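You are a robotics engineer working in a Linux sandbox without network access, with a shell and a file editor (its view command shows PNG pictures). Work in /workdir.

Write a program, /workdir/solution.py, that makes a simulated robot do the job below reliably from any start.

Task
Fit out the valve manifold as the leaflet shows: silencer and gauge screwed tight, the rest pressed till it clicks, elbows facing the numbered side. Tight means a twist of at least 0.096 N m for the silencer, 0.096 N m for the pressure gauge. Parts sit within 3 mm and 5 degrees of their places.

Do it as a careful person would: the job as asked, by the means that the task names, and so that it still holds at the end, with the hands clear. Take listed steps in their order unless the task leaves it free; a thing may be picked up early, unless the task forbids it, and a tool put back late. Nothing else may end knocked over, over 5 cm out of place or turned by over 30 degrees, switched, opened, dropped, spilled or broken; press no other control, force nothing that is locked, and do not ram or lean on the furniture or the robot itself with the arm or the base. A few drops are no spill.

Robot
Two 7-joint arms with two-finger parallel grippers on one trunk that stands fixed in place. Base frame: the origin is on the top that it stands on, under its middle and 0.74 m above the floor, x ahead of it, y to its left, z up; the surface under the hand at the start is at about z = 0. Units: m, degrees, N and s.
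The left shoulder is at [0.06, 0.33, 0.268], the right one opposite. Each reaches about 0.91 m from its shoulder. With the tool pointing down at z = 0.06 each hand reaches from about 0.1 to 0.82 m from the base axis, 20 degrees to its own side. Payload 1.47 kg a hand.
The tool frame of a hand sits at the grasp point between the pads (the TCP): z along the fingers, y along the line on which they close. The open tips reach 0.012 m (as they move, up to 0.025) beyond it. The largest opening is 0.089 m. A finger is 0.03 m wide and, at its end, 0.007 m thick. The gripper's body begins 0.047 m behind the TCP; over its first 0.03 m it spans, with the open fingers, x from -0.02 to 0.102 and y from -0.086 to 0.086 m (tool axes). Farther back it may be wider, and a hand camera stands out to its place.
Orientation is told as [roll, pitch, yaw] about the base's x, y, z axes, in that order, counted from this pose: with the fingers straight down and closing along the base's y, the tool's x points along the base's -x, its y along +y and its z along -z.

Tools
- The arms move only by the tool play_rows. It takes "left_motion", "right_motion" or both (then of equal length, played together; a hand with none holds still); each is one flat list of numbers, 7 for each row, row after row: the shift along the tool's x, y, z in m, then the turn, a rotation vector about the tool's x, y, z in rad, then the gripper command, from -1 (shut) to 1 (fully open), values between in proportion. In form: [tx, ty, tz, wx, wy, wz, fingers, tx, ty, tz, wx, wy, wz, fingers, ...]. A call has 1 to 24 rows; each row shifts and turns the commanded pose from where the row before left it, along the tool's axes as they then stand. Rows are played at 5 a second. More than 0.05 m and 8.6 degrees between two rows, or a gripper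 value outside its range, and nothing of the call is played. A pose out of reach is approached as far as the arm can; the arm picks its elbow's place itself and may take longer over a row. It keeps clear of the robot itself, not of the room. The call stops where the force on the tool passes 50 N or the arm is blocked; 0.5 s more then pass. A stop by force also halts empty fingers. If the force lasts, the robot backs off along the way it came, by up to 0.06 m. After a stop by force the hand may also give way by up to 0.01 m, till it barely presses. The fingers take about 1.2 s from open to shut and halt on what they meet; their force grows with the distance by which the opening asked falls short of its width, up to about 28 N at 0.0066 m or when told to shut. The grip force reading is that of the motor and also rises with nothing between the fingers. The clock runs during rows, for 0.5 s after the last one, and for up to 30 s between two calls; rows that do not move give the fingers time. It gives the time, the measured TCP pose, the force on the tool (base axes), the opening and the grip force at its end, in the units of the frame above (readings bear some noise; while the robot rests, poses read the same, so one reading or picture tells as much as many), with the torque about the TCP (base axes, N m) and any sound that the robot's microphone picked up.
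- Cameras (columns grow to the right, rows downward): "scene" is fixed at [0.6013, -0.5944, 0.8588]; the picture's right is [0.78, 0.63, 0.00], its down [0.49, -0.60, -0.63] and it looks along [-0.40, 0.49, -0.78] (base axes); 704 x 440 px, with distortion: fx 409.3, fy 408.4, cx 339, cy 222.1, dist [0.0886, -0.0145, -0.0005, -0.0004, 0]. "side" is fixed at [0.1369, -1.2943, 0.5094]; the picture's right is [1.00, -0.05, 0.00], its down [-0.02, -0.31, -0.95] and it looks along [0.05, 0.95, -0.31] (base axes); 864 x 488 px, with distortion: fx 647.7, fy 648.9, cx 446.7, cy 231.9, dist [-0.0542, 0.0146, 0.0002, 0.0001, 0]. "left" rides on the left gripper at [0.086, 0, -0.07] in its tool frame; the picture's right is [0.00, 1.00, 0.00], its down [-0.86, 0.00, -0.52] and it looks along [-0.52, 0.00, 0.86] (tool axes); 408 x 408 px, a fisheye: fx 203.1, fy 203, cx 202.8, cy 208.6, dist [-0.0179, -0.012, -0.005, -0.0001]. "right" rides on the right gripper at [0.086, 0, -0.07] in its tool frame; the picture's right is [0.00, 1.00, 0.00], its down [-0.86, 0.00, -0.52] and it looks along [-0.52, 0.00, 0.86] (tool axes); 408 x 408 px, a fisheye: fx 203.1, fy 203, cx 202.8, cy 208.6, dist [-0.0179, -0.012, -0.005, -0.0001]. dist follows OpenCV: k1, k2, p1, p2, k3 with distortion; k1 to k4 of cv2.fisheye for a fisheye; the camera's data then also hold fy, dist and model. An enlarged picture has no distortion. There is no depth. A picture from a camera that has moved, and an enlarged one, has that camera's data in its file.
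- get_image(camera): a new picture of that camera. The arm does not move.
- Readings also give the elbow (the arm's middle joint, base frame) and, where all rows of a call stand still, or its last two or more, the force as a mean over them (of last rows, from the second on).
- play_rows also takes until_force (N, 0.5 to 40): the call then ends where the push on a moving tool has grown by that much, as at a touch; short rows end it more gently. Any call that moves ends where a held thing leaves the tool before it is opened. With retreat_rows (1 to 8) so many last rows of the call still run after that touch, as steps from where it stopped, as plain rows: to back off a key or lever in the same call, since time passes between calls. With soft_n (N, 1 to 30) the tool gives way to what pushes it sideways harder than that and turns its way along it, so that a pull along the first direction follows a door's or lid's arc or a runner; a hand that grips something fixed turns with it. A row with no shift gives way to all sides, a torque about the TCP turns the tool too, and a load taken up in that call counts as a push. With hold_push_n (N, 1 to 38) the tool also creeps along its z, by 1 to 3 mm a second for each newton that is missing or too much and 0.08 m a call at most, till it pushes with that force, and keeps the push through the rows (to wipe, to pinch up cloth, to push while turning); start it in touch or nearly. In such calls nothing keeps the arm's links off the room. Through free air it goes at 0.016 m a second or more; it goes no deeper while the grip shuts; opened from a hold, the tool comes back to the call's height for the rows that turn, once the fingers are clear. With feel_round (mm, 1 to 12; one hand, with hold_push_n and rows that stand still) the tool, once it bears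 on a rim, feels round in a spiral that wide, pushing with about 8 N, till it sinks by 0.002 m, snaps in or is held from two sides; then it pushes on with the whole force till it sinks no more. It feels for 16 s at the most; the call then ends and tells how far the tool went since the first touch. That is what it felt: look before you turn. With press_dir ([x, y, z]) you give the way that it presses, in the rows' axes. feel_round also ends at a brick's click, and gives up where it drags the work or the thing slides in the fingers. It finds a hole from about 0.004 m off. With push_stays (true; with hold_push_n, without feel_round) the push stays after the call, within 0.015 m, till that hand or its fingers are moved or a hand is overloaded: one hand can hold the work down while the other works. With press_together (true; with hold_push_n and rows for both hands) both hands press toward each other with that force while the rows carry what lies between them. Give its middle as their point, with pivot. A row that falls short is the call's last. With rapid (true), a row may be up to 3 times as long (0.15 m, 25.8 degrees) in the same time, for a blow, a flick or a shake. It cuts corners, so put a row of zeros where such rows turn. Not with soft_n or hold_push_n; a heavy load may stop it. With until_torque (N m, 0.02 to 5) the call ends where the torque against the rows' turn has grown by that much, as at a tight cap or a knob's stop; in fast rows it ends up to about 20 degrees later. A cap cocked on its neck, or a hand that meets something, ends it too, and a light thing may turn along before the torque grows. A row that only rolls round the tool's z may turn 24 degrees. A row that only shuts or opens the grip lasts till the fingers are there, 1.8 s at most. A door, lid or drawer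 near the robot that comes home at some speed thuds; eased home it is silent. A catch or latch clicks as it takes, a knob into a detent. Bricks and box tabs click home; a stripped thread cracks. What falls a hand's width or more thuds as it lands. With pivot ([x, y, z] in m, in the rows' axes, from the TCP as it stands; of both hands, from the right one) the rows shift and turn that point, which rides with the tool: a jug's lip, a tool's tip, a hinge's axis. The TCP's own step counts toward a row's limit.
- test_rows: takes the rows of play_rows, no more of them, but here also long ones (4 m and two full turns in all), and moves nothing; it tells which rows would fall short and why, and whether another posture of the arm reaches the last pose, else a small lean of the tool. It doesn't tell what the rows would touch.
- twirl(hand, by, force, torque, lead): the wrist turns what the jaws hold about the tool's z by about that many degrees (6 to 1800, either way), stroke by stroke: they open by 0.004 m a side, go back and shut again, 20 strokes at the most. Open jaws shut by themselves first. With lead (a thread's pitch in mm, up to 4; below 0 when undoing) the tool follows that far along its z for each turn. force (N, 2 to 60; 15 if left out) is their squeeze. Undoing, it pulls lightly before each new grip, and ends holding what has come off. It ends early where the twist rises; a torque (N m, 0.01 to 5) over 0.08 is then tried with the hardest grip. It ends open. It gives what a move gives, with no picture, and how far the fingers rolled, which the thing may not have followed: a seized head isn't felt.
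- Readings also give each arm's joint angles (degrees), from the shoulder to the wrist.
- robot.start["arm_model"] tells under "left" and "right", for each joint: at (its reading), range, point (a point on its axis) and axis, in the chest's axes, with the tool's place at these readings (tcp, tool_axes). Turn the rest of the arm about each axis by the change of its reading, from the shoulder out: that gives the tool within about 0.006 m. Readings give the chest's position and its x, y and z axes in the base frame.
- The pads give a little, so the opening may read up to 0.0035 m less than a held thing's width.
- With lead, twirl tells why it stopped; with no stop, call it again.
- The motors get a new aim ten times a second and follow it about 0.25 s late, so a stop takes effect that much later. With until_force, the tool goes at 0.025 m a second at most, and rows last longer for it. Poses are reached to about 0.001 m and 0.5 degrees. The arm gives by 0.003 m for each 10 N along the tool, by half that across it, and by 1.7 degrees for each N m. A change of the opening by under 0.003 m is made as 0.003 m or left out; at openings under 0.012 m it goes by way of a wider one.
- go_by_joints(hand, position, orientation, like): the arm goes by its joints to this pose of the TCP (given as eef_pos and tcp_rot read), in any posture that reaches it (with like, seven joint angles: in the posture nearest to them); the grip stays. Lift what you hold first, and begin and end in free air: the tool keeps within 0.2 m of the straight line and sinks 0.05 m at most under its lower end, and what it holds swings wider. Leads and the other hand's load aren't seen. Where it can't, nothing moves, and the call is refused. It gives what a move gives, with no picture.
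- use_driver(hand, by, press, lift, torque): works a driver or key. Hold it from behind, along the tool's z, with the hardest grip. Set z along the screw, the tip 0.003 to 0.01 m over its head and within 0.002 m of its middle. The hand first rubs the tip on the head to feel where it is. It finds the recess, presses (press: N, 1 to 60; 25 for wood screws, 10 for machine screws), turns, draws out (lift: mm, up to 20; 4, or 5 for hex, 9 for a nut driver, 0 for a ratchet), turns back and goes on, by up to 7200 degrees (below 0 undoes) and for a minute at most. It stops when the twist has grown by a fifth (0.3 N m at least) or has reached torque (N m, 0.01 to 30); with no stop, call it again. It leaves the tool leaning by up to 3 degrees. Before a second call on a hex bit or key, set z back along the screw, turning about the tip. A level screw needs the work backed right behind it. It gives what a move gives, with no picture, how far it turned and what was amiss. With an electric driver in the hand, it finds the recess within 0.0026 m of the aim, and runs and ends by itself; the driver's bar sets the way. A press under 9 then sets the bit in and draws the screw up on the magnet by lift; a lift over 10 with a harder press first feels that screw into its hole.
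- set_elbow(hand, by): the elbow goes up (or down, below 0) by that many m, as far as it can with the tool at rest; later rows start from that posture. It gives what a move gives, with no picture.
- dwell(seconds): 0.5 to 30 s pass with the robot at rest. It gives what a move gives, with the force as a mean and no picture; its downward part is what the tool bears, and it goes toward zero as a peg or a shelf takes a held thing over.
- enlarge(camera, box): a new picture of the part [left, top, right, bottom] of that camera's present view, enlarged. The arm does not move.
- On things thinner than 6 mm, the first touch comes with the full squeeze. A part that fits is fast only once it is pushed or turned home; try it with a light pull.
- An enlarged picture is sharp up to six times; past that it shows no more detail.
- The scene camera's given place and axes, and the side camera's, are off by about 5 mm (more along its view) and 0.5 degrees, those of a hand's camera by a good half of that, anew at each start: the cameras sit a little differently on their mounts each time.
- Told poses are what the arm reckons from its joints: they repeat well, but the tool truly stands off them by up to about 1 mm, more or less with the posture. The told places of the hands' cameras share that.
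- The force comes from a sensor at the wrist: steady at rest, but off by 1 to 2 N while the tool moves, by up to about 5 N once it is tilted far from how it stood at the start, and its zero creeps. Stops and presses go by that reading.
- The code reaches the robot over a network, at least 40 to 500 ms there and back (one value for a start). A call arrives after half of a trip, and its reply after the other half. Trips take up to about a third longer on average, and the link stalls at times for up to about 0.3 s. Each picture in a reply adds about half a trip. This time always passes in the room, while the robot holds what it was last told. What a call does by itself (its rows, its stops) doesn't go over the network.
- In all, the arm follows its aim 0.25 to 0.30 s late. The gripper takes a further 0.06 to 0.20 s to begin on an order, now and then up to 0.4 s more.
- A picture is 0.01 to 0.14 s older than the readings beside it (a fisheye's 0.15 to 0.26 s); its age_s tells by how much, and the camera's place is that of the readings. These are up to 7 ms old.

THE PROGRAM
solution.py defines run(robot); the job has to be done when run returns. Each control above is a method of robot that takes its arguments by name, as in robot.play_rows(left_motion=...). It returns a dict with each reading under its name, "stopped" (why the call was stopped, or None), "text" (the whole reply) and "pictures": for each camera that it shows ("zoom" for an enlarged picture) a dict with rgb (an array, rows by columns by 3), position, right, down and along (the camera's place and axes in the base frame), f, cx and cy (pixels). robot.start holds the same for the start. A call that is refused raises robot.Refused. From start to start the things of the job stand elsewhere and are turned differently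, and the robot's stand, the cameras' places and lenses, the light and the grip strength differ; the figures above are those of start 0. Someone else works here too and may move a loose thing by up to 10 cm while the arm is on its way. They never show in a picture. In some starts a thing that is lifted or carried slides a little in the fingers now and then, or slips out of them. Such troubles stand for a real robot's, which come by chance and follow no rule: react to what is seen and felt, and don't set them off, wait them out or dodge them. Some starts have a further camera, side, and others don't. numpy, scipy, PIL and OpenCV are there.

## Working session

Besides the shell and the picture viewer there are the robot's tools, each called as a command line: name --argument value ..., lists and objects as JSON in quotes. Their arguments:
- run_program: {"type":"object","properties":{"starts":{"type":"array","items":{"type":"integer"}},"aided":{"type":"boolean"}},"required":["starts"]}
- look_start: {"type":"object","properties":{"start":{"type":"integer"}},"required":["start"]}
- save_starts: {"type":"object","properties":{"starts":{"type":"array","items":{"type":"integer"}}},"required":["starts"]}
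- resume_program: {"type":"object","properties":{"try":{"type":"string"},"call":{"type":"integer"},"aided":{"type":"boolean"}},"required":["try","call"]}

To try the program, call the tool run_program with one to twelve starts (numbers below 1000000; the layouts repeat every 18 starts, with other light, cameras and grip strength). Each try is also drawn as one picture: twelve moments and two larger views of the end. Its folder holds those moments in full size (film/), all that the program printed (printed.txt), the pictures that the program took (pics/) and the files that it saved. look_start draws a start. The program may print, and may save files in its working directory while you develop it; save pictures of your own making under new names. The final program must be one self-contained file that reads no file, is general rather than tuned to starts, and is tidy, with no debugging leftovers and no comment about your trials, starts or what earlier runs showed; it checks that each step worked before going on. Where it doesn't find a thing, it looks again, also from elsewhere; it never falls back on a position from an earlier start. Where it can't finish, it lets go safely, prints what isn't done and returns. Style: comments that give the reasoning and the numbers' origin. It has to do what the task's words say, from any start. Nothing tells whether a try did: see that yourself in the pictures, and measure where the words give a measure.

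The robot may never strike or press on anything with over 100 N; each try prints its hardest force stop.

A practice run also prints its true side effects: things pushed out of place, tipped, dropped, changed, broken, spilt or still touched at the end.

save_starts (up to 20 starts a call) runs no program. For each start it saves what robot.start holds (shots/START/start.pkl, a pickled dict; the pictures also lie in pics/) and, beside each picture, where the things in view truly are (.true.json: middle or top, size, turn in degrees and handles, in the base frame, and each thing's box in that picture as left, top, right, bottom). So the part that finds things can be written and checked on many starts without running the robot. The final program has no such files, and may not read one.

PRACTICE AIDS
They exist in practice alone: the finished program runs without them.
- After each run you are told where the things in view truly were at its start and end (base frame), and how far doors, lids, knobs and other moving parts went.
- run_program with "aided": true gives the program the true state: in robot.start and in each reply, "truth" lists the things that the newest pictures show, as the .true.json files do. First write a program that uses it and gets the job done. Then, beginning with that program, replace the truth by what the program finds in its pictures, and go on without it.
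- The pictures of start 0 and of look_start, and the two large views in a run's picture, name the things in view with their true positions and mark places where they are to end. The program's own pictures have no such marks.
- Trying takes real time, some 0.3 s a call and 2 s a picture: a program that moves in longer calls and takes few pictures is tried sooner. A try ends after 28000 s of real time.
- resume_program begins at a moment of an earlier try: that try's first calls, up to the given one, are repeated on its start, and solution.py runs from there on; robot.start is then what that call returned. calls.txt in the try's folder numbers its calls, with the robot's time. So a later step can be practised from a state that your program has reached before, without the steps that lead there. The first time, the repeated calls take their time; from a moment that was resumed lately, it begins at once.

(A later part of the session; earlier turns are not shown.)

run_program --starts '[2016,2018,2020,2021,2023,2024,2031,2028,2027,2022,2017]'

```text
start 2016: the program ran to its end; ended at 1375 s after 584 calls; force stops 0; side effects: none; picture: runs/048_start2016/film.png
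truly, at the start (base frame, m): solenoid valve middle [0.464, 0.3, 0.01], turned -128.0 degrees; solenoid valve middle [0.43, 0.078, 0.01], turned 3.0 degrees; solenoid valve middle [0.165, 0.183, 0.01], turned 14.0 degrees; blanking plate middle [0.295, 0.426, 0.009], turned -8.0 degrees; solenoid valve middle [0.348, 0.308, 0.01], turned 8.0 degrees; elbow fitting middle [0.431, -0.173, 0.007], turned 139.0 degrees; elbow fitting middle [0.085, -0.208, 0.007], turned -160.0 degrees; elbow fitting middle [0.394, -0.076, 0.007], turned 120.0 degrees; elbow fitting middle [0.489, -0.317, 0.007], turned 114.0 degrees; port stopper middle [0.312, -0.447, 0.007], turned -65.0 degrees; pressure gauge middle [0.205, -0.324, 0.02], turned 154.0 degrees; silencer middle [0.256, -0.411, 0.008], turned -27.0 degrees; leaflet middle [0.641, -0.041, 0.133], turned -76.0 degrees
truly, at the end (base frame, m): solenoid valve middle [0.32, 0.12, 0.055], turned -90.0 degrees; solenoid valve middle [0.319, 0.075, 0.056], turned -90.0 degrees; solenoid valve middle [0.32, 0.03, 0.055], turned -90.0 degrees; blanking plate middle [0.32, -0.015, 0.041], turned -90.0 degrees; solenoid valve middle [0.32, -0.06, 0.055], turned -90.0 degrees; elbow fitting middle [0.248, -0.06, 0.044], turned -88.0 degrees; elbow fitting middle [0.247, 0.03, 0.044], turned -90.0 degrees; elbow fitting middle [0.247, 0.12, 0.044], turned -90.0 degrees; elbow fitting middle [0.247, 0.075, 0.044], turned -90.0 degrees; port stopper middle [0.255, -0.015, 0.04], turned -77.0 degrees; pressure gauge middle [0.3, 0.178, 0.044], turned 158.0 degrees; silencer middle [0.3, -0.118, 0.046], turned -165.0 degrees; undrilled tube middle [0.39, 1.05, 0.03], turned -90.0 degrees; undrilled tube middle [0.45, 1.05,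 0.03], turned -90.0 degrees
#46 blue valve at station 1: the blue valve is no longer in the right hand
#584 All parts are fitted.
#584 cpu 141

start 2018: the program ran to its end; ended at 1474 s after 573 calls; force stops 0; side effects: none; picture: runs/048_start2018/film.png
truly, at the start (base frame, m): solenoid valve middle [0.4, 0.194, 0.01], turned 55.0 degrees; solenoid valve middle [0.293, 0.196, 0.01], turned -38.0 degrees; solenoid valve middle [0.415, 0.101, 0.01], turned 47.0 degrees; blanking plate middle [0.32, 0.403, 0.009], turned -72.0 degrees; solenoid valve middle [0.191, 0.255, 0.01], turned -147.0 degrees; elbow fitting middle [0.42, -0.538, 0.007], turned 75.0 degrees; elbow fitting middle [0.239, -0.274, 0.007], turned -150.0 degrees; elbow fitting middle [0.454, -0.38, 0.007], turned -62.0 degrees; elbow fitting middle [0.243, -0.56, 0.007], turned -25.0 degrees; port stopper middle [0.411, -0.095, 0.007], turned -89.0 degrees; pressure gauge middle [0.358, -0.552, 0.02], turned 12.0 degrees; silencer middle [0.395, -0.436, 0.008], turned -8.0 degrees; leaflet middle [0.624, -0.081, 0.133], turned -97.0 degrees
truly, at the end (base frame, m): solenoid valve middle [0.32, 0.02, 0.055], turned -90.0 degrees; solenoid valve middle [0.32, -0.025, 0.055], turned -90.0 degrees; solenoid valve middle [0.32, -0.07, 0.055], turned -90.0 degrees; blanking plate middle [0.32, -0.115, 0.041], turned -90.0 degrees; solenoid valve middle [0.32, -0.16, 0.055], turned -90.0 degrees; elbow fitting middle [0.247, -0.07, 0.044], turned -90.0 degrees; elbow fitting middle [0.247, 0.02, 0.044], turned -90.0 degrees; elbow fitting middle [0.248, -0.025, 0.044], turned -89.0 degrees; elbow fitting middle [0.248, -0.16, 0.044], turned -89.0 degrees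; port stopper middle [0.255, -0.115, 0.04], turned -102.0 degrees; pressure gauge middle [0.3, 0.078, 0.044], turned 19.0 degrees; silencer middle [0.3, -0.218, 0.046], turned -177.0 degrees; undrilled tube middle [0.39, 0.95, 0.03], turned -90.0 degrees; undrilled tube middle [0.45, 0.95, 0.03], turned -90.0 degrees
#573 All parts are fitted.
#573 cpu 107

start 2020: the program ran to its end; ended at 1343 s after 558 calls; force stops 0; side effects: none; picture: runs/048_start2020/film.png
truly, at the start (base frame, m): solenoid valve middle [0.41, 0.164, 0.01], turned 150.0 degrees; solenoid valve middle [0.427, -0.029, 0.01], turned -25.0 degrees; solenoid valve middle [0.148, 0.19, 0.01], turned -126.0 degrees; blanking plate middle [0.324, 0.103, 0.009], turned -124.0 degrees; solenoid valve middle [0.195, -0.119, 0.01], turned -113.0 degrees; elbow fitting middle [0.43, -0.617, 0.007], turned -163.0 degrees; elbow fitting middle [0.44, -0.389, 0.007], turned -138.0 degrees; elbow fitting middle [0.153, -0.527, 0.007], turned -96.0 degrees; elbow fitting middle [0.188, -0.377, 0.007], turned -48.0 degrees; port stopper middle [0.429, -0.188, 0.007], turned 17.0 degrees; pressure gauge middle [0.397, -0.313, 0.02], turned 119.0 degrees; silencer middle [0.19, -0.567, 0.008], turned -103.0 degrees; leaflet middle [0.616, -0.241, 0.133], turned -101.0 degrees
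truly, at the end (base frame, m): solenoid valve middle [0.32, -0.17, 0.055], turned -90.0 degrees; solenoid valve middle [0.32, -0.125, 0.055], turned -90.0 degrees; solenoid valve middle [0.319, -0.08, 0.056], turned -90.0 degrees; blanking plate middle [0.32, -0.215, 0.041], turned -90.0 degrees; solenoid valve middle [0.32, -0.26, 0.055], turned -90.0 degrees; elbow fitting middle [0.248, -0.26, 0.044], turned -89.0 degrees; elbow fitting middle [0.248, -0.125, 0.044], turned -89.0 degrees; elbow fitting middle [0.248, -0.17, 0.044], turned -89.0 degrees; elbow fitting middle [0.248, -0.08, 0.044], turned -90.0 degrees; port stopper middle [0.255, -0.215, 0.04], turned -94.0 degrees; pressure gauge middle [0.3, -0.022, 0.044], turned 90.0 degrees; silencer middle [0.3, -0.318, 0.046], turned -175.0 degrees; undrilled tube middle [0.39, 0.85, 0.03], turned -90.0 degrees; undrilled tube middle [0.45, 0.85, 0.03], turned -90.0 degrees
#558 All parts are fitted.
#558 cpu 121

start 2021: the program ran to its end; ended at 1655 s after 631 calls; force stops 0; side effects: none; picture: runs/048_start2021/film.png
truly, at the start (base frame, m): solenoid valve middle [0.125, 0.188, 0.01], turned 88.0 degrees; solenoid valve middle [0.173, 0.298, 0.01], turned 138.0 degrees; solenoid valve middle [0.114, 0.459, 0.01], turned -87.0 degrees; blanking plate middle [0.229, 0.418, 0.009], turned -130.0 degrees; solenoid valve middle [0.422, 0.191, 0.01], turned 93.0 degrees; elbow fitting middle [0.194, -0.001, 0.007], turned 155.0 degrees; elbow fitting middle [0.181, -0.145, 0.007], turned -50.0 degrees; elbow fitting middle [0.239, -0.254, 0.007], turned 150.0 degrees; elbow fitting middle [0.442, -0.236, 0.007], turned -138.0 degrees; port stopper middle [0.397,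 0.049, 0.007], turned -174.0 degrees; pressure gauge middle [0.359, -0.179, 0.02], turned 24.0 degrees; silencer middle [0.398, -0.016, 0.008], turned -60.0 degrees; leaflet middle [0.634, 0.011, 0.133], turned -78.0 degrees; bench bin middle [0.725, 0.54, 0.03], turned -87.0 degrees
truly, at the end (base frame, m): solenoid valve middle [0.32, 0.03, 0.055], turned -90.0 degrees; solenoid valve middle [0.32, 0.075, 0.055], turned -90.0 degrees; solenoid valve middle [0.32, 0.12, 0.056], turned -90.0 degrees; blanking plate middle [0.32, -0.015, 0.041], turned -90.0 degrees; solenoid valve middle [0.32, -0.06, 0.055], turned -90.0 degrees; elbow fitting middle [0.247, 0.075, 0.044], turned -90.0 degrees; elbow fitting middle [0.247, 0.12, 0.044], turned -90.0 degrees; elbow fitting middle [0.247, 0.03, 0.044], turned -90.0 degrees; elbow fitting middle [0.247, -0.06, 0.044], turned -90.0 degrees; port stopper middle [0.255, -0.015, 0.04], turned -56.0 degrees; pressure gauge middle [0.3, 0.178, 0.044], turned 23.0 degrees; silencer middle [0.3, -0.118, 0.046], turned -176.0 degrees; undrilled tube middle [0.39, 1.05, 0.03], turned -90.0 degrees; undrilled tube middle [0.45, 1.05, 0.03], turned -90.0 degrees
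#167 blue valve at station 3: the right hand does not get to [0.2  0.28 0.1 ]
#631 All parts are fitted.
#631 cpu 189

start 2023: the program ran to its end; ended at 1778 s after 706 calls; force stops 0; side effects: none; picture: runs/048_start2023/film.png
truly, at the start (base frame, m): solenoid valve middle [0.482, 0.311, 0.01], turned 123.0 degrees; solenoid valve middle [0.324, 0.255, 0.01], turned -57.0 degrees; solenoid valve middle [0.448, 0.084, 0.01], turned 50.0 degrees; blanking plate middle [0.4, 0.445, 0.009], turned -146.0 degrees; solenoid valve middle [0.105, 0.218, 0.01], turned -152.0 degrees; elbow fitting middle [0.183, -0.519, 0.007], turned -86.0 degrees; elbow fitting middle [0.346, -0.276, 0.01], turned -97.0 degrees; elbow fitting middle [0.482, -0.589, 0.007], turned 38.0 degrees; elbow fitting middle [0.517, -0.353, 0.007], turned -72.0 degrees; port stopper middle [0.148, -0.239, 0.007], turned 105.0 degrees; pressure gauge middle [0.215, -0.393, 0.02], turned -105.0 degrees; silencer middle [0.438, -0.193, 0.008], turned -46.0 degrees; leaflet middle [0.638, 0.028, 0.133], turned -96.0 degrees
truly, at the end (base frame, m): solenoid valve middle [0.32, -0.07, 0.055], turned -90.0 degrees; solenoid valve middle [0.32, -0.025, 0.055], turned -90.0 degrees; solenoid valve middle [0.32, 0.02, 0.055], turned -90.0 degrees; blanking plate middle [0.32, -0.115, 0.041], turned -90.0 degrees; solenoid valve middle [0.32, -0.16, 0.055], turned -90.0 degrees; elbow fitting middle [0.248, -0.025, 0.044], turned -89.0 degrees; elbow fitting middle [0.248, -0.07, 0.044], turned -90.0 degrees; elbow fitting middle [0.247, 0.02, 0.044], turned -90.0 degrees; elbow fitting middle [0.248, -0.16, 0.044], turned -89.0 degrees; port stopper middle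 [0.255, -0.115, 0.04], turned -116.0 degrees; pressure gauge middle [0.3, 0.078, 0.044], turned -93.0 degrees; silencer middle [0.3, -0.218, 0.046], turned -177.0 degrees; undrilled tube middle [0.39, 0.95, 0.03], turned -90.0 degrees; undrilled tube middle [0.45, 0.95, 0.03], turned -90.0 degrees
#162 green valve at station 5: the fingers met something on their way to the green valve
#416 elbow in port 3: the elbow is no longer in the left hand
#706 All parts are fitted.
#706 cpu 483

start 2024: the program ran to its end; ended at 1916 s after 709 calls; force stops 0; side effects: none; picture: runs/048_start2024/film.png
truly, at the start (base frame, m): solenoid valve middle [0.41, 0.197, 0.01], turned 72.0 degrees; solenoid valve middle [0.259, 0.22, 0.01], turned 158.0 degrees; solenoid valve middle [0.364, 0.335, 0.01], turned -144.0 degrees; blanking plate middle [0.521, 0.422, 0.009], turned -55.0 degrees; solenoid valve middle [0.441, -0.035, 0.01], turned 159.0 degrees; elbow fitting middle [0.201, -0.055, 0.007], turned 151.0 degrees; elbow fitting middle [0.474, -0.434, 0.007], turned 117.0 degrees; elbow fitting middle [0.17, -0.365, 0.007], turned 60.0 degrees; elbow fitting middle [0.428, -0.2, 0.007], turned 134.0 degrees; port stopper middle [0.224, -0.303, 0.007], turned -73.0 degrees; pressure gauge middle [0.293, -0.559, 0.02], turned -90.0 degrees; silencer middle [0.338, -0.288, 0.008], turned -95.0 degrees; leaflet middle [0.602, -0.174, 0.133], turned -91.0 degrees
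truly, at the end (base frame, m): solenoid valve middle [0.32, -0.07, 0.055], turned -90.0 degrees; solenoid valve middle [0.32, -0.025, 0.055], turned -91.0 degrees; solenoid valve middle [0.32, 0.02, 0.055], turned -90.0 degrees; blanking plate middle [0.32, -0.115, 0.041], turned -90.0 degrees; solenoid valve middle [0.32, -0.16, 0.055], turned -90.0 degrees; elbow fitting middle [0.248, -0.025, 0.044], turned -90.0 degrees; elbow fitting middle [0.248, -0.07, 0.044], turned -90.0 degrees; elbow fitting middle [0.248, -0.16, 0.044], turned -89.0 degrees; elbow fitting middle [0.247, 0.02, 0.044], turned -91.0 degrees; port stopper middle [0.255, -0.115, 0.04], turned 100.0 degrees; pressure gauge middle [0.3, 0.078, 0.044], turned -82.0 degrees; silencer middle [0.3, -0.218, 0.046], turned -174.0 degrees; undrilled tube middle [0.39, 0.95, 0.03], turned -90.0 degrees; undrilled tube middle [0.45, 0.95, 0.03], turned -90.0 degrees
#230 elbow in port 1: the elbow is no longer in the right hand
#482 stopper in port 4: the stopper is no longer in the left hand
#518 stopper in port 4: the left hand does not get to [ 0.22 -0.26  0.1 ]
#709 All parts are fitted.
#709 cpu 365

start 2031: the program ran to its end; ended at 3675 s after 1440 calls; force stops 2, the hardest at 50 N; side effects: none; picture: runs/048_start2031/film.png
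truly, at the start (base frame, m): solenoid valve middle [0.358, 0.247, 0.01], turned 33.0 degrees; solenoid valve middle [0.396, -0.139, 0.01], turned -18.0 degrees; solenoid valve middle [0.283, 0.128, 0.01], turned -68.0 degrees; blanking plate middle [0.24, 0.015, 0.009], turned 89.0 degrees; solenoid valve middle [0.495, 0.053, 0.01], turned -67.0 degrees; elbow fitting middle [0.306, -0.726, 0.007], turned 67.0 degrees; elbow fitting middle [0.339, -0.295, 0.007], turned 159.0 degrees; elbow fitting middle [0.054, -0.507, 0.007], turned -175.0 degrees; elbow fitting middle [0.191, -0.42, 0.014], turned 166.0 degrees; port stopper middle [0.146, -0.593, 0.007], turned -109.0 degrees; pressure gauge middle [0.368, -0.471, 0.016], turned 178.0 degrees; silencer middle [0.374, -0.408, 0.008], turned -165.0 degrees; leaflet middle [0.607, -0.313, 0.133], turned -98.0 degrees
truly, at the end (base frame, m): solenoid valve middle [0.27, -0.22, 0.055], turned -90.0 degrees; solenoid valve middle [0.27, -0.175, 0.055], turned -90.0 degrees; solenoid valve middle [0.27, -0.13, 0.055], turned -90.0 degrees; blanking plate middle [0.27, -0.265, 0.041], turned -90.0 degrees; solenoid valve middle [0.27, -0.31, 0.055], turned -90.0 degrees; elbow fitting middle [0.198, -0.22, 0.044], turned -90.0 degrees; elbow fitting middle [0.198, -0.13, 0.044], turned -89.0 degrees; elbow fitting middle [0.198, -0.175, 0.044], turned -90.0 degrees; elbow fitting middle [0.198, -0.31, 0.044], turned -90.0 degrees; port stopper middle [0.205, -0.265, 0.04], turned -147.0 degrees; pressure gauge middle [0.25, -0.072, 0.048], turned -100.0 degrees; silencer middle [0.25, -0.368, 0.046], turned 180.0 degrees; undrilled tube middle [0.34, 0.8, 0.03], turned -90.0 degrees; undrilled tube middle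 [0.4, 0.8, 0.03], turned -90.0 degrees; supply carton middle [0.675, -0.73, 0.05], turned -94.0 degrees; supply carton middle [0.675, 0.64, 0.05], turned -94.0 degrees
#226 elbow in port 1: the elbow is no longer in the right hand
#406 elbow in port 5: the elbow is no longer in the left hand
#505 stopper in port 4: the stopper is no longer in the right hand
#674 gauge in the left-hand hole: the gauge is no longer in the right hand
#757 gauge in the left-hand hole: the left arm was stopped: stopped in row 1 (left hand): the force on the tool passed its limit at 50 N (the readings are from after the stop); the commanded pose is n
#758 gauge in the left-hand hole: the left arm was stopped: stopped in row 2 (left hand): the force on the tool passed its limit at 50 N (the readings are from after the stop); the commanded pose is n
#759 gauge in the left-hand hole: the gauge is no longer in the left hand
#792 gauge in the left-hand hole: no gauge is found that a hand can take
#857 gauge in the left-hand hole: no gauge is found that a hand can take
#918 gauge in the left-hand hole: the fingers met something on their way to the gauge
#959 gauge in the left-hand hole: no gauge is found that a hand can take
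#1007 gauge in the left-hand hole: no gauge is found that a hand can take
#1056 gauge in the left-hand hole: the fingers met something on their way to the gauge
#1095 gauge in the left-hand hole: no gauge is found that a hand can take
#1134 gauge in the left-hand hole: no gauge is found that a hand can take
#1186 gauge in the left-hand hole: the fingers met something on their way to the gauge
#1233 gauge in the left-hand hole: no gauge is found that a hand can take
#1300 gauge in the left-hand hole: the gauge is not where it was
#1351 gauge in the left-hand hole: the fingers met something on their way to the gauge
#1390 gauge in the left-hand hole: no gauge is found that a hand can take
#1436 gauge in the left-hand hole: no gauge is found that a hand can take
#1440 Not done: gauge in the left-hand hole
#1440 cpu 866

start 2028: the program ran to its end; ended at 1591 s after 593 calls; force stops 0; side effects: none; picture: runs/048_start2028/film.png
truly, at the start (base frame, m): solenoid valve middle [0.406, 0.441, 0.01], turned 108.0 degrees; solenoid valve middle [0.113, 0.433, 0.01], turned -154.0 degrees; solenoid valve middle [0.383, 0.126, 0.01], turned -132.0 degrees; blanking plate middle [0.304, 0.437, 0.009], turned 41.0 degrees; solenoid valve middle [0.356, 0.61, 0.01], turned -43.0 degrees; elbow fitting middle [0.087, -0.192, 0.007], turned 48.0 degrees; elbow fitting middle [0.114, -0.057, 0.007], turned -36.0 degrees; elbow fitting middle [0.169, -0.343, 0.007], turned -130.0 degrees; elbow fitting middle [0.134, 0.036, 0.007], turned 68.0 degrees; port stopper middle [0.435, -0.28, 0.007], turned -85.0 degrees; pressure gauge middle [0.388, 0.031, 0.02], turned 155.0 degrees; silencer middle [0.4, -0.076, 0.008], turned -88.0 degrees; leaflet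 middle [0.567, 0.041, 0.133], turned -91.0 degrees
truly, at the end (base frame, m): solenoid valve middle [0.27, 0.18, 0.055], turned -90.0 degrees; solenoid valve middle [0.27, 0.225, 0.055], turned -90.0 degrees; solenoid valve middle [0.27, 0.27, 0.055], turned -89.0 degrees; blanking plate middle [0.27, 0.135, 0.041], turned -90.0 degrees; solenoid valve middle [0.27, 0.09, 0.055], turned -90.0 degrees; elbow fitting middle [0.197, 0.09, 0.044], turned -89.0 degrees; elbow fitting middle [0.197, 0.18, 0.044], turned -90.0 degrees; elbow fitting middle [0.197, 0.27, 0.044], turned -91.0 degrees; elbow fitting middle [0.197, 0.225, 0.044], turned -89.0 degrees; pressure gauge middle [0.25, 0.328, 0.044], turned 158.0 degrees; silencer middle [0.25, 0.032, 0.046], turned 180.0 degrees; arbor flange middle [0.32, -0.935, 0.006], turned -90.0 degrees; arbor middle [0.32, -1.04, 0.099], turned -78.0 degrees; bench bin middle [0.675, -0.69, 0.03], turned -87.0 degrees; bench bin middle [0.675, 0.69, 0.03], turned -87.0 degrees; arbor flange middle [0.21, -1.04, 0.006], turned -90.0 degrees
#593 All parts are fitted.
#593 cpu 133

start 2027: the program ran to its end; ended at 1800 s after 626 calls; force stops 0; side effects: none; picture: runs/048_start2027/film.png
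truly, at the start (base frame, m): solenoid valve middle [0.389, 0.127, 0.01], turned -109.0 degrees; solenoid valve middle [0.383, -0.135, 0.01], turned -160.0 degrees; solenoid valve middle [0.268, 0.17, 0.01], turned -22.0 degrees; blanking plate middle [0.155, 0.208, 0.009], turned -81.0 degrees; solenoid valve middle [0.386, 0.272, 0.01], turned -147.0 degrees; elbow fitting middle [0.183, -0.611, 0.007], turned -102.0 degrees; elbow fitting middle [0.386, -0.577, 0.007], turned -161.0 degrees; elbow fitting middle [0.189, -0.447, 0.007], turned -171.0 degrees; elbow fitting middle [0.105, -0.171, 0.007], turned 1.0 degrees; port stopper middle [0.38, -0.33, 0.007], turned 160.0 degrees; pressure gauge middle [0.199, -0.337, 0.02], turned -165.0 degrees; silencer middle [0.153, -0.277, 0.008], turned 53.0 degrees; leaflet middle [0.641, -0.091, 0.133], turned -86.0 degrees
truly, at the end (base frame, m): solenoid valve middle [0.269, -0.03, 0.056], turned -90.0 degrees; solenoid valve middle [0.27, -0.075, 0.055], turned -90.0 degrees; solenoid valve middle [0.27, -0.12, 0.055], turned -90.0 degrees; blanking plate middle [0.27, -0.165, 0.041], turned -90.0 degrees; solenoid valve middle [0.27, -0.21, 0.055], turned -90.0 degrees; elbow fitting middle [0.197, -0.075, 0.044], turned -90.0 degrees; elbow fitting middle [0.197, -0.21, 0.044], turned -90.0 degrees; elbow fitting middle [0.197, -0.12, 0.044], turned -90.0 degrees; elbow fitting middle [0.197, -0.03, 0.044], turned -90.0 degrees; port stopper middle [0.205, -0.165, 0.04], turned -88.0 degrees; pressure gauge middle [0.25, 0.028, 0.044], turned -156.0 degrees; silencer middle [0.25, -0.268, 0.046], turned -172.0 degrees; undrilled tube middle [0.34, 0.9, 0.03], turned -90.0 degrees; undrilled tube middle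 [0.4, 0.9, 0.03], turned -90.0 degrees; supply carton middle [0.675, 0.74, 0.05], turned -94.0 degrees; supply carton middle [0.675, -0.63, 0.05], turned -94.0 degrees
#35 blue valve at station 1: the left hand does not get to [ 0.16 -0.31  0.06]
#365 elbow in port 3: the elbow is no longer in the right hand
#626 All parts are fitted.
#626 cpu 257

start 2022: the program ran to its end; ended at 2060 s after 682 calls; force stops 0; side effects: none; picture: runs/048_start2022/film.png
truly, at the start (base frame, m): solenoid valve middle [0.386, 0.094, 0.01], turned 147.0 degrees; solenoid valve middle [0.251, 0.275, 0.01], turned -161.0 degrees; solenoid valve middle [0.467, 0.024, 0.01], turned -154.0 degrees; blanking plate middle [0.429, 0.302, 0.009], turned -83.0 degrees; solenoid valve middle [0.411, 0.424, 0.01], turned 66.0 degrees; elbow fitting middle [0.498, -0.127, 0.007], turned 90.0 degrees; elbow fitting middle [0.421, -0.165, 0.007], turned -117.0 degrees; elbow fitting middle [0.365, -0.567, 0.007], turned 114.0 degrees; elbow fitting middle [0.11, -0.215, 0.007], turned -146.0 degrees; port stopper middle [0.453, -0.267, 0.007], turned 30.0 degrees; pressure gauge middle [0.24, -0.421, 0.02], turned 24.0 degrees; silencer middle [0.246, -0.482, 0.008], turned -154.0 degrees; leaflet middle [0.648, -0.052, 0.133], turned -94.0 degrees
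truly, at the end (base frame, m): solenoid valve middle [0.32, -0.07, 0.055], turned -90.0 degrees; solenoid valve middle [0.32, -0.025, 0.055], turned -90.0 degrees; solenoid valve middle [0.319, 0.02, 0.056], turned -90.0 degrees; blanking plate middle [0.32, -0.115, 0.041], turned -90.0 degrees; solenoid valve middle [0.32, -0.16, 0.055], turned -90.0 degrees; elbow fitting middle [0.247, -0.16, 0.044], turned -90.0 degrees; elbow fitting middle [0.247, -0.07, 0.044], turned -90.0 degrees; elbow fitting middle [0.247, 0.02, 0.044], turned -90.0 degrees; elbow fitting middle [0.247, -0.025, 0.044], turned -90.0 degrees; port stopper middle [0.255, -0.115, 0.04], turned -90.0 degrees; pressure gauge middle [0.3, 0.078, 0.044], turned 30.0 degrees; silencer middle [0.3, -0.218, 0.046], turned -178.0 degrees; undrilled tube middle [0.39, 0.95, 0.03], turned -90.0 degrees; undrilled tube middle [0.45, 0.95, 0.03], turned -90.0 degrees
#263 elbow in port 1: the elbow is no longer in the left hand
#301 elbow in port 1: the elbow is no longer in the right hand
#682 All parts are fitted.
#682 cpu 650

start 2017: the program ran to its end; ended at 1503 s after 629 calls; force stops 0; side effects: none; picture: runs/048_start2017/film.png
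truly, at the start (base frame, m): solenoid valve middle [0.264, 0.325, 0.01], turned -72.0 degrees; solenoid valve middle [0.161, 0.446, 0.01], turned 17.0 degrees; solenoid valve middle [0.433, 0.262, 0.01], turned 130.0 degrees; blanking plate middle [0.457, 0.457, 0.009], turned -76.0 degrees; solenoid valve middle [0.458, 0.126, 0.01], turned 98.0 degrees; elbow fitting middle [0.171, 0.075, 0.007], turned 97.0 degrees; elbow fitting middle [0.547, -0.317, 0.007], turned 22.0 degrees; elbow fitting middle [0.203, -0.366, 0.007], turned 40.0 degrees; elbow fitting middle [0.457, -0.045, 0.007], turned 122.0 degrees; port stopper middle [0.203, 0.02, 0.007], turned 46.0 degrees; pressure gauge middle [0.41, -0.131, 0.02], turned -70.0 degrees; silencer middle [0.219, -0.021, 0.008], turned 143.0 degrees; leaflet middle [0.65, -0.063, 0.133], turned -91.0 degrees
truly, at the end (base frame, m): solenoid valve middle [0.32, 0.03, 0.055], turned -90.0 degrees; solenoid valve middle [0.32, 0.075, 0.055], turned -90.0 degrees; solenoid valve middle [0.32, 0.12, 0.055], turned -90.0 degrees; blanking plate middle [0.32, -0.015, 0.041], turned -90.0 degrees; solenoid valve middle [0.32, -0.06, 0.055], turned -90.0 degrees; elbow fitting middle [0.248, 0.075, 0.044], turned -90.0 degrees; elbow fitting middle [0.248, -0.06, 0.044], turned -89.0 degrees; elbow fitting middle [0.247, 0.12, 0.044], turned -90.0 degrees; elbow fitting middle [0.247, 0.03, 0.044], turned -90.0 degrees; port stopper middle [0.255, -0.015, 0.04], turned -78.0 degrees; pressure gauge middle [0.3, 0.178, 0.044], turned -64.0 degrees; silencer middle [0.3, -0.118, 0.046], turned -177.0 degrees; undrilled tube middle [0.39, 1.05, 0.03], turned -90.0 degrees; undrilled tube middle [0.45, 1.05, 0.03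], turned -90.0 degrees
#49 blue valve at station 1: the silencer is no longer in the right hand
#91 blue valve at station 1: the silencer is no longer in the right hand
#629 All parts are fitted.
#629 cpu 230
```

```bash
cd /workdir; ls; ls dev; wc -l dev/p*.py; cat runs/048_start2031/trace.txt | tail -150
```

```text
dev
pics
runs
shots
solution.py
start0
RESUME
ax.py
base.py
base2.py
build.sh
cam.py
drop.py
dt.py
e1.py
e10.py
e11.py
e12.py
e13.py
e14.py
e15.py
e2.py
e3.py
e4.py
e5.py
e6.py
e7.py
e8.py
e9.py
kin0.py
lib.py
lint.py
log.py
mont.py
ortho.py
p0_head.py
p1_shape.py
p2_view.py
p3_eye.py
p4_parts.py
p5_arm.py
p6_world.py
p7_find.py
p8_plan.py
p9_job.py
shapefit.py
sub.py
t_ba.py
t_ba2.py
t_body.py
t_c.py
t_cache.py
t_col.py
t_fin.py
t_fin2.py
t_fin3.py
t_find.py
t_fr.py
t_hang.py
t_held.py
t_lab.py
t_lk.py
t_mc.py
t_np.py
t_np2.py
t_parts.py
t_pl.py
t_re.py
t_reach.py
t_sh.py
t_slip.py
t_sv.py
t_tilt.py
t_ud.py
tx.py
x_case.py
x_rel.py
x_swiv.py
x_true.py
   87 dev/p0_head.py
   34 dev/p1_shape.py
  195 dev/p2_view.py
   37 dev/p3_eye.py
  147 dev/p4_parts.py
  151 dev/p5_arm.py
  165 dev/p6_world.py
  172 dev/p7_find.py
  306 dev/p8_plan.py
  466 dev/p9_job.py
 1760 total
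#27 SURVEY blu0.7 red0.8 gre0.8 blu0.8 bla0.6 elb0.7 gau0.7 sil0.9 sto0.6 elb0.4 elb0.6 elb0.4 #31 look l blu 282.5,128.3,9.6 0.69 w72.0/72.0 pass 0.83 -0.8,-1.5,-1.3 1d held 0.73 -1.5,-0.0,-2.6 2d #55 seat -0.3,0.1 8:4.5 18:2.5 [#61 snap] 24:-1.1 sight -0.1,0.4,-0.1 -0.1x -0.1z ok r t=162
#68 look r red 394.6,-139.4,9.6 0.75 w72.0/72.0 pass 0.86 -0.5,-0.4,-1.7 1d held 0.91 -1.8,-0.1,-1.2 0d #88 seat -0.2,-0.2 8:6.2 10F:4.5 18:2.4 [#95 snap] 24:-1.5 sight -0.0,0.1,-0.2 0.2x -0.1z ok l t=237
#102 look l blu 358.5,246.1,9.6 0.68 w72.0/72.0 pass 0.93 -1.2,-1.1,-0.9 1d held 0.84 -1.7,-0.0,-0.4 0d #124 seat -0.3,-0.1 8:5.0 18:2.6 [#129 snap] 24:-1.1 sight 0.2,0.1,-0.1 -0.2x -0.1z ok r t=311
#136 look r gre 493.9,53.3,9.7 0.75 w72.0/72.0 pass 0.96 -1.2,-0.3,-1.3 1d held 0.83 -0.8,-0.0,-0.1 1d #161 seat 0.1,-0.2 8:6.6 10F:5.0 18:3.0 [#167 snap] 24:-0.7 sight -0.3,0.2,-0.3 0.1x -0.2z ok l t=395
#175 look l bla 241.1,15.3,8.9 0.67 w20.0/20.0 held 0.73 -1.0,-0.1,-1.8 0d #186 seat 0.2,-0.2 8:6.0 [#191 snap] 18:-0.9 ok l t=438
#200 look r elb 338.7,-295.0,7.0 0.62 w42.0/42.0 ASIDE #217 look r elb 380.6,-301.6,7.0 0.48 w8.0/8.0 [#226 the held thing left the tool]
#226 elbow in port 1: the elbow is no longer in the right hand
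#251 SURVEY elb0.2 elb0.2 gau0.5 gau0.2 gau0.8 elb0.5 sil0.9 elb0.4 elb0.6 elb0.2 elb0.2 sto0.6 elb0.4 elb0.6 elb0.5 #253 look r elb 428.0,-185.3,7.0 0.54 w8.0/8.0 pass 0.59 -0.1,-1.6,-1.4 8d held 0.67 -0.4,-0.4,-0.6 1d #278 seat 0.1,-0.0 8:7.5 10F:1.8 18:1.2 [#285 snap] 24:0.2 sight -0.2,0.2,0.1 0.0x 0.4z ok l t=662
#296 look r elb 53.9,-506.9,7.0 0.45 w28.8/28.8 ASIDE #312 look r elb 399.1,-199.1,7.0 0.54 w8.0/8.0 pass 0.80 0.3,-0.1,0.2 0d held 0.76 -0.9,-0.1,-1.1 0d #333 seat -0.4,0.0 8:1.4 18:1.2 [#339 snap] 24:-0.1 sight 0.6,0.1,0.1 -0.0x 0.2z ok l t=839
#350 look r elb 305.9,-726.2,7.1 0.51 w8.0/8.0 pass 0.80 0.3,-0.4,-0.2 0d held 0.75 -1.2,-0.1,-1.0 0d #377 seat -0.2,0.1 8:14.4 10F:1.6 18:1.2 [#384 snap] 24:0.1 sight 0.5,-0.2,0.1 0.0x -0.1z ok l t=959
#395 look r elb 191.6,-421.1,7.1 0.42 #400 look l elb 192.3,-418.7,7.0 0.37 [#406 the held thing left the tool]
#406 elbow in port 5: the elbow is no longer in the left hand
#432 SURVEY elb0.3 sto0.2 gau0.7 elb0.4 sil0.9 gau0.2 elb0.5 sto0.7 elb0.3 #438 look r elb 184.3,-419.5,21.0 0.27 w31.6/28.7 ASIDE #456 look l elb 145.6,22.4,7.0 0.46 #462 look r elb 145.1,22.7,7.1 0.47 w8.0/8.0 pass 0.55 0.3,-0.1,-0.6 0d held 0.69 0.4,0.1,-1.6 1d #485 seat -0.3,-0.5 8:14.2 10F:1.9 18:1.4 [#490 snap] 24:0.0 sight 0.7,0.4,0.1 -0.0x -0.2z ok l t=1307
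#501 look r sto 146.6,-592.3,7.4 0.74
#505 stopper in port 4: the stopper is no longer in the right hand
#529 SURVEY gau0.3 sto0.2 gau0.8 sil0.9 gau0.2 gau0.2 sto0.8 #532 look r sto 204.6,-673.6,7.4 0.76 w7.6/8.0 pass 0.84 -0.3,-0.7,-2.1 1d held 0.82 -1.0,0.2,-0.0 1d #559 seat 0.3,0.1 8:1.3 18:1.1 [#565 snap] 24:-0.8 ok l t=1484
#575 look r sil 374.8,-407.3,9.7 0.65 w19.2/16.8 ASIDE #597 look l sil 380.3,-278.2,9.7 0.64 w19.6/18.5 pass 0.70 -0.4,0.7,1.1 2d held 0.77 -0.3,-0.1,-0.2 1d #622 seat -0.2,-0.2 8:4.9 3:4.9 [#630 ] [#631 120.0] [#632 ] [#633 120.0] [#634 ] [#635 120.0] [#636 ] [#637 120.0] [#638 ] [#639 120.0] [#640 ] [#641 120.0] [#642 ] [#643 120.0] [#644 ] [#645 120.0] [#646 ] [#647 the twist at the wrist rose to the torque asked for 81.0] ok r t=1798
#658 look r gau None #666 look r gau None #669 look r gau 369.0,-470.8,16.2 0.49 [#674 the held thing left the tool]
#674 gauge in the left-hand hole: the gauge is no longer in the right hand
#699 SURVEY gau0.5 gau0.2 gau0.7 gau0.2 gau0.2 gau0.2 #707 look r gau None #715 look r gau None #717 look r gau 372.7,-468.7,16.2 0.52 w39.6/39.6 ASIDE #731 look r gau 403.6,-417.9,19.7 0.38 w39.2/40.0 pass 0.85 -0.4,0.1,0.3 0d held 0.48 3.7,-0.1,-3.9 0d #753 seat 0.0,0.8 8:10.2 10F:6.2 [#757 the force on the tool passed its limit at 50 N (the readings are from ]
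#757 gauge in the left-hand hole: the left arm was stopped: stopped in row 1 (left hand): the force on the tool passed its limit at 50 N (the readings are from after the stop); the commanded pose is now the measured one
[#758 the force on the tool passed its limit at 50 N (the readings are from ]
#758 gauge in the left-hand hole: the left arm was stopped: stopped in row 2 (left hand): the force on the tool passed its limit at 50 N (the readings are from after the stop); the commanded pose is now the measured one
[#759 the held thing left the tool]
#759 gauge in the left-hand hole: the gauge is no longer in the left hand
#784 SURVEY gau0.2 gau0.2 #792 look r gau None
#792 gauge in the left-hand hole: no gauge is found that a hand can take
#824 SURVEY gau0.3 gau0.2 gau0.1 gau0.1 #835 look r gau None #846 look r gau None #857 look r gau None
#857 gauge in the left-hand hole: no gauge is found that a hand can take
#886 SURVEY gau0.4 gau0.2 gau0.2 gau0.2 gau0.2 #897 look r gau None #908 look r gau None #911 look r gau 277.9,-73.5,48.2 0.10
#918 gauge in the left-hand hole: the fingers met something on their way to the gauge
#944 SURVEY gau0.1 gau0.2 gau0.2 #952 look r gau None #959 look r gau None
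#959 gauge in the left-hand hole: no gauge is found that a hand can take
#983 SURVEY gau0.2 gau0.2 gau0.2 gau0.2 #991 look r gau None #999 look r gau None #1007 look r gau None
#1007 gauge in the left-hand hole: no gauge is found that a hand can take
#1031 SURVEY gau0.4 gau0.2 gau0.1 gau0.2 #1039 look r gau None #1047 look r gau None #1050 look r gau 278.1,-73.6,48.2 0.12
#1056 gauge in the left-hand hole: the fingers met something on their way to the gauge
#1080 SURVEY gau0.2 gau0.2 gau0.2 #1088 look r gau None #1095 look r gau None
#1095 gauge in the left-hand hole: no gauge is found that a hand can take
#1119 SURVEY gau0.2 gau0.1 gau0.2 #1126 look r gau None #1134 look r gau None
#1134 gauge in the left-hand hole: no gauge is found that a hand can take
#1161 SURVEY gau0.4 gau0.2 gau0.1 gau0.2 gau0.1 #1169 look r gau None #1177 look r gau None #1179 look r gau 277.8,-74.0,48.3 0.10
#1186 gauge in the left-hand hole: the fingers met something on their way to the gauge
#1218 SURVEY gau0.2 gau0.2 gau0.2 #1225 look r gau None #1233 look r gau None
#1233 gauge in the left-hand hole: no gauge is found that a hand can take
#1265 SURVEY gau0.2 gau0.2 gau0.2 #1268 look r gau 278.3,-73.2,48.3 0.11 #1274 look l gau 252.9,-38.4,16.3 0.16 SHOVE to 342.9,-38.4,16.3 #1292 look r gau None #1300 look r gau None
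#1300 gauge in the left-hand hole: the gauge is not where it was
#1324 SURVEY gau0.2 gau0.4 gau0.2 gau0.1 gau0.2 #1332 look r gau None #1340 look r gau None #1343 look r gau 278.6,-74.2,48.3 0.10
#1351 gauge in the left-hand hole: the fingers met something on their way to the gauge
#1375 SURVEY gau0.1 gau0.2 gau0.2 #1383 look r gau None #1390 look r gau None
#1390 gauge in the left-hand hole: no gauge is found that a hand can take
#1414 SURVEY gau0.1 gau0.2 gau0.2 gau0.2 #1421 look r gau None #1429 look r gau None #1436 look r gau None
#1436 gauge in the left-hand hole: no gauge is found that a hand can take
#1440 Not done: gauge in the left-hand hole
#1440 cpu 866
```

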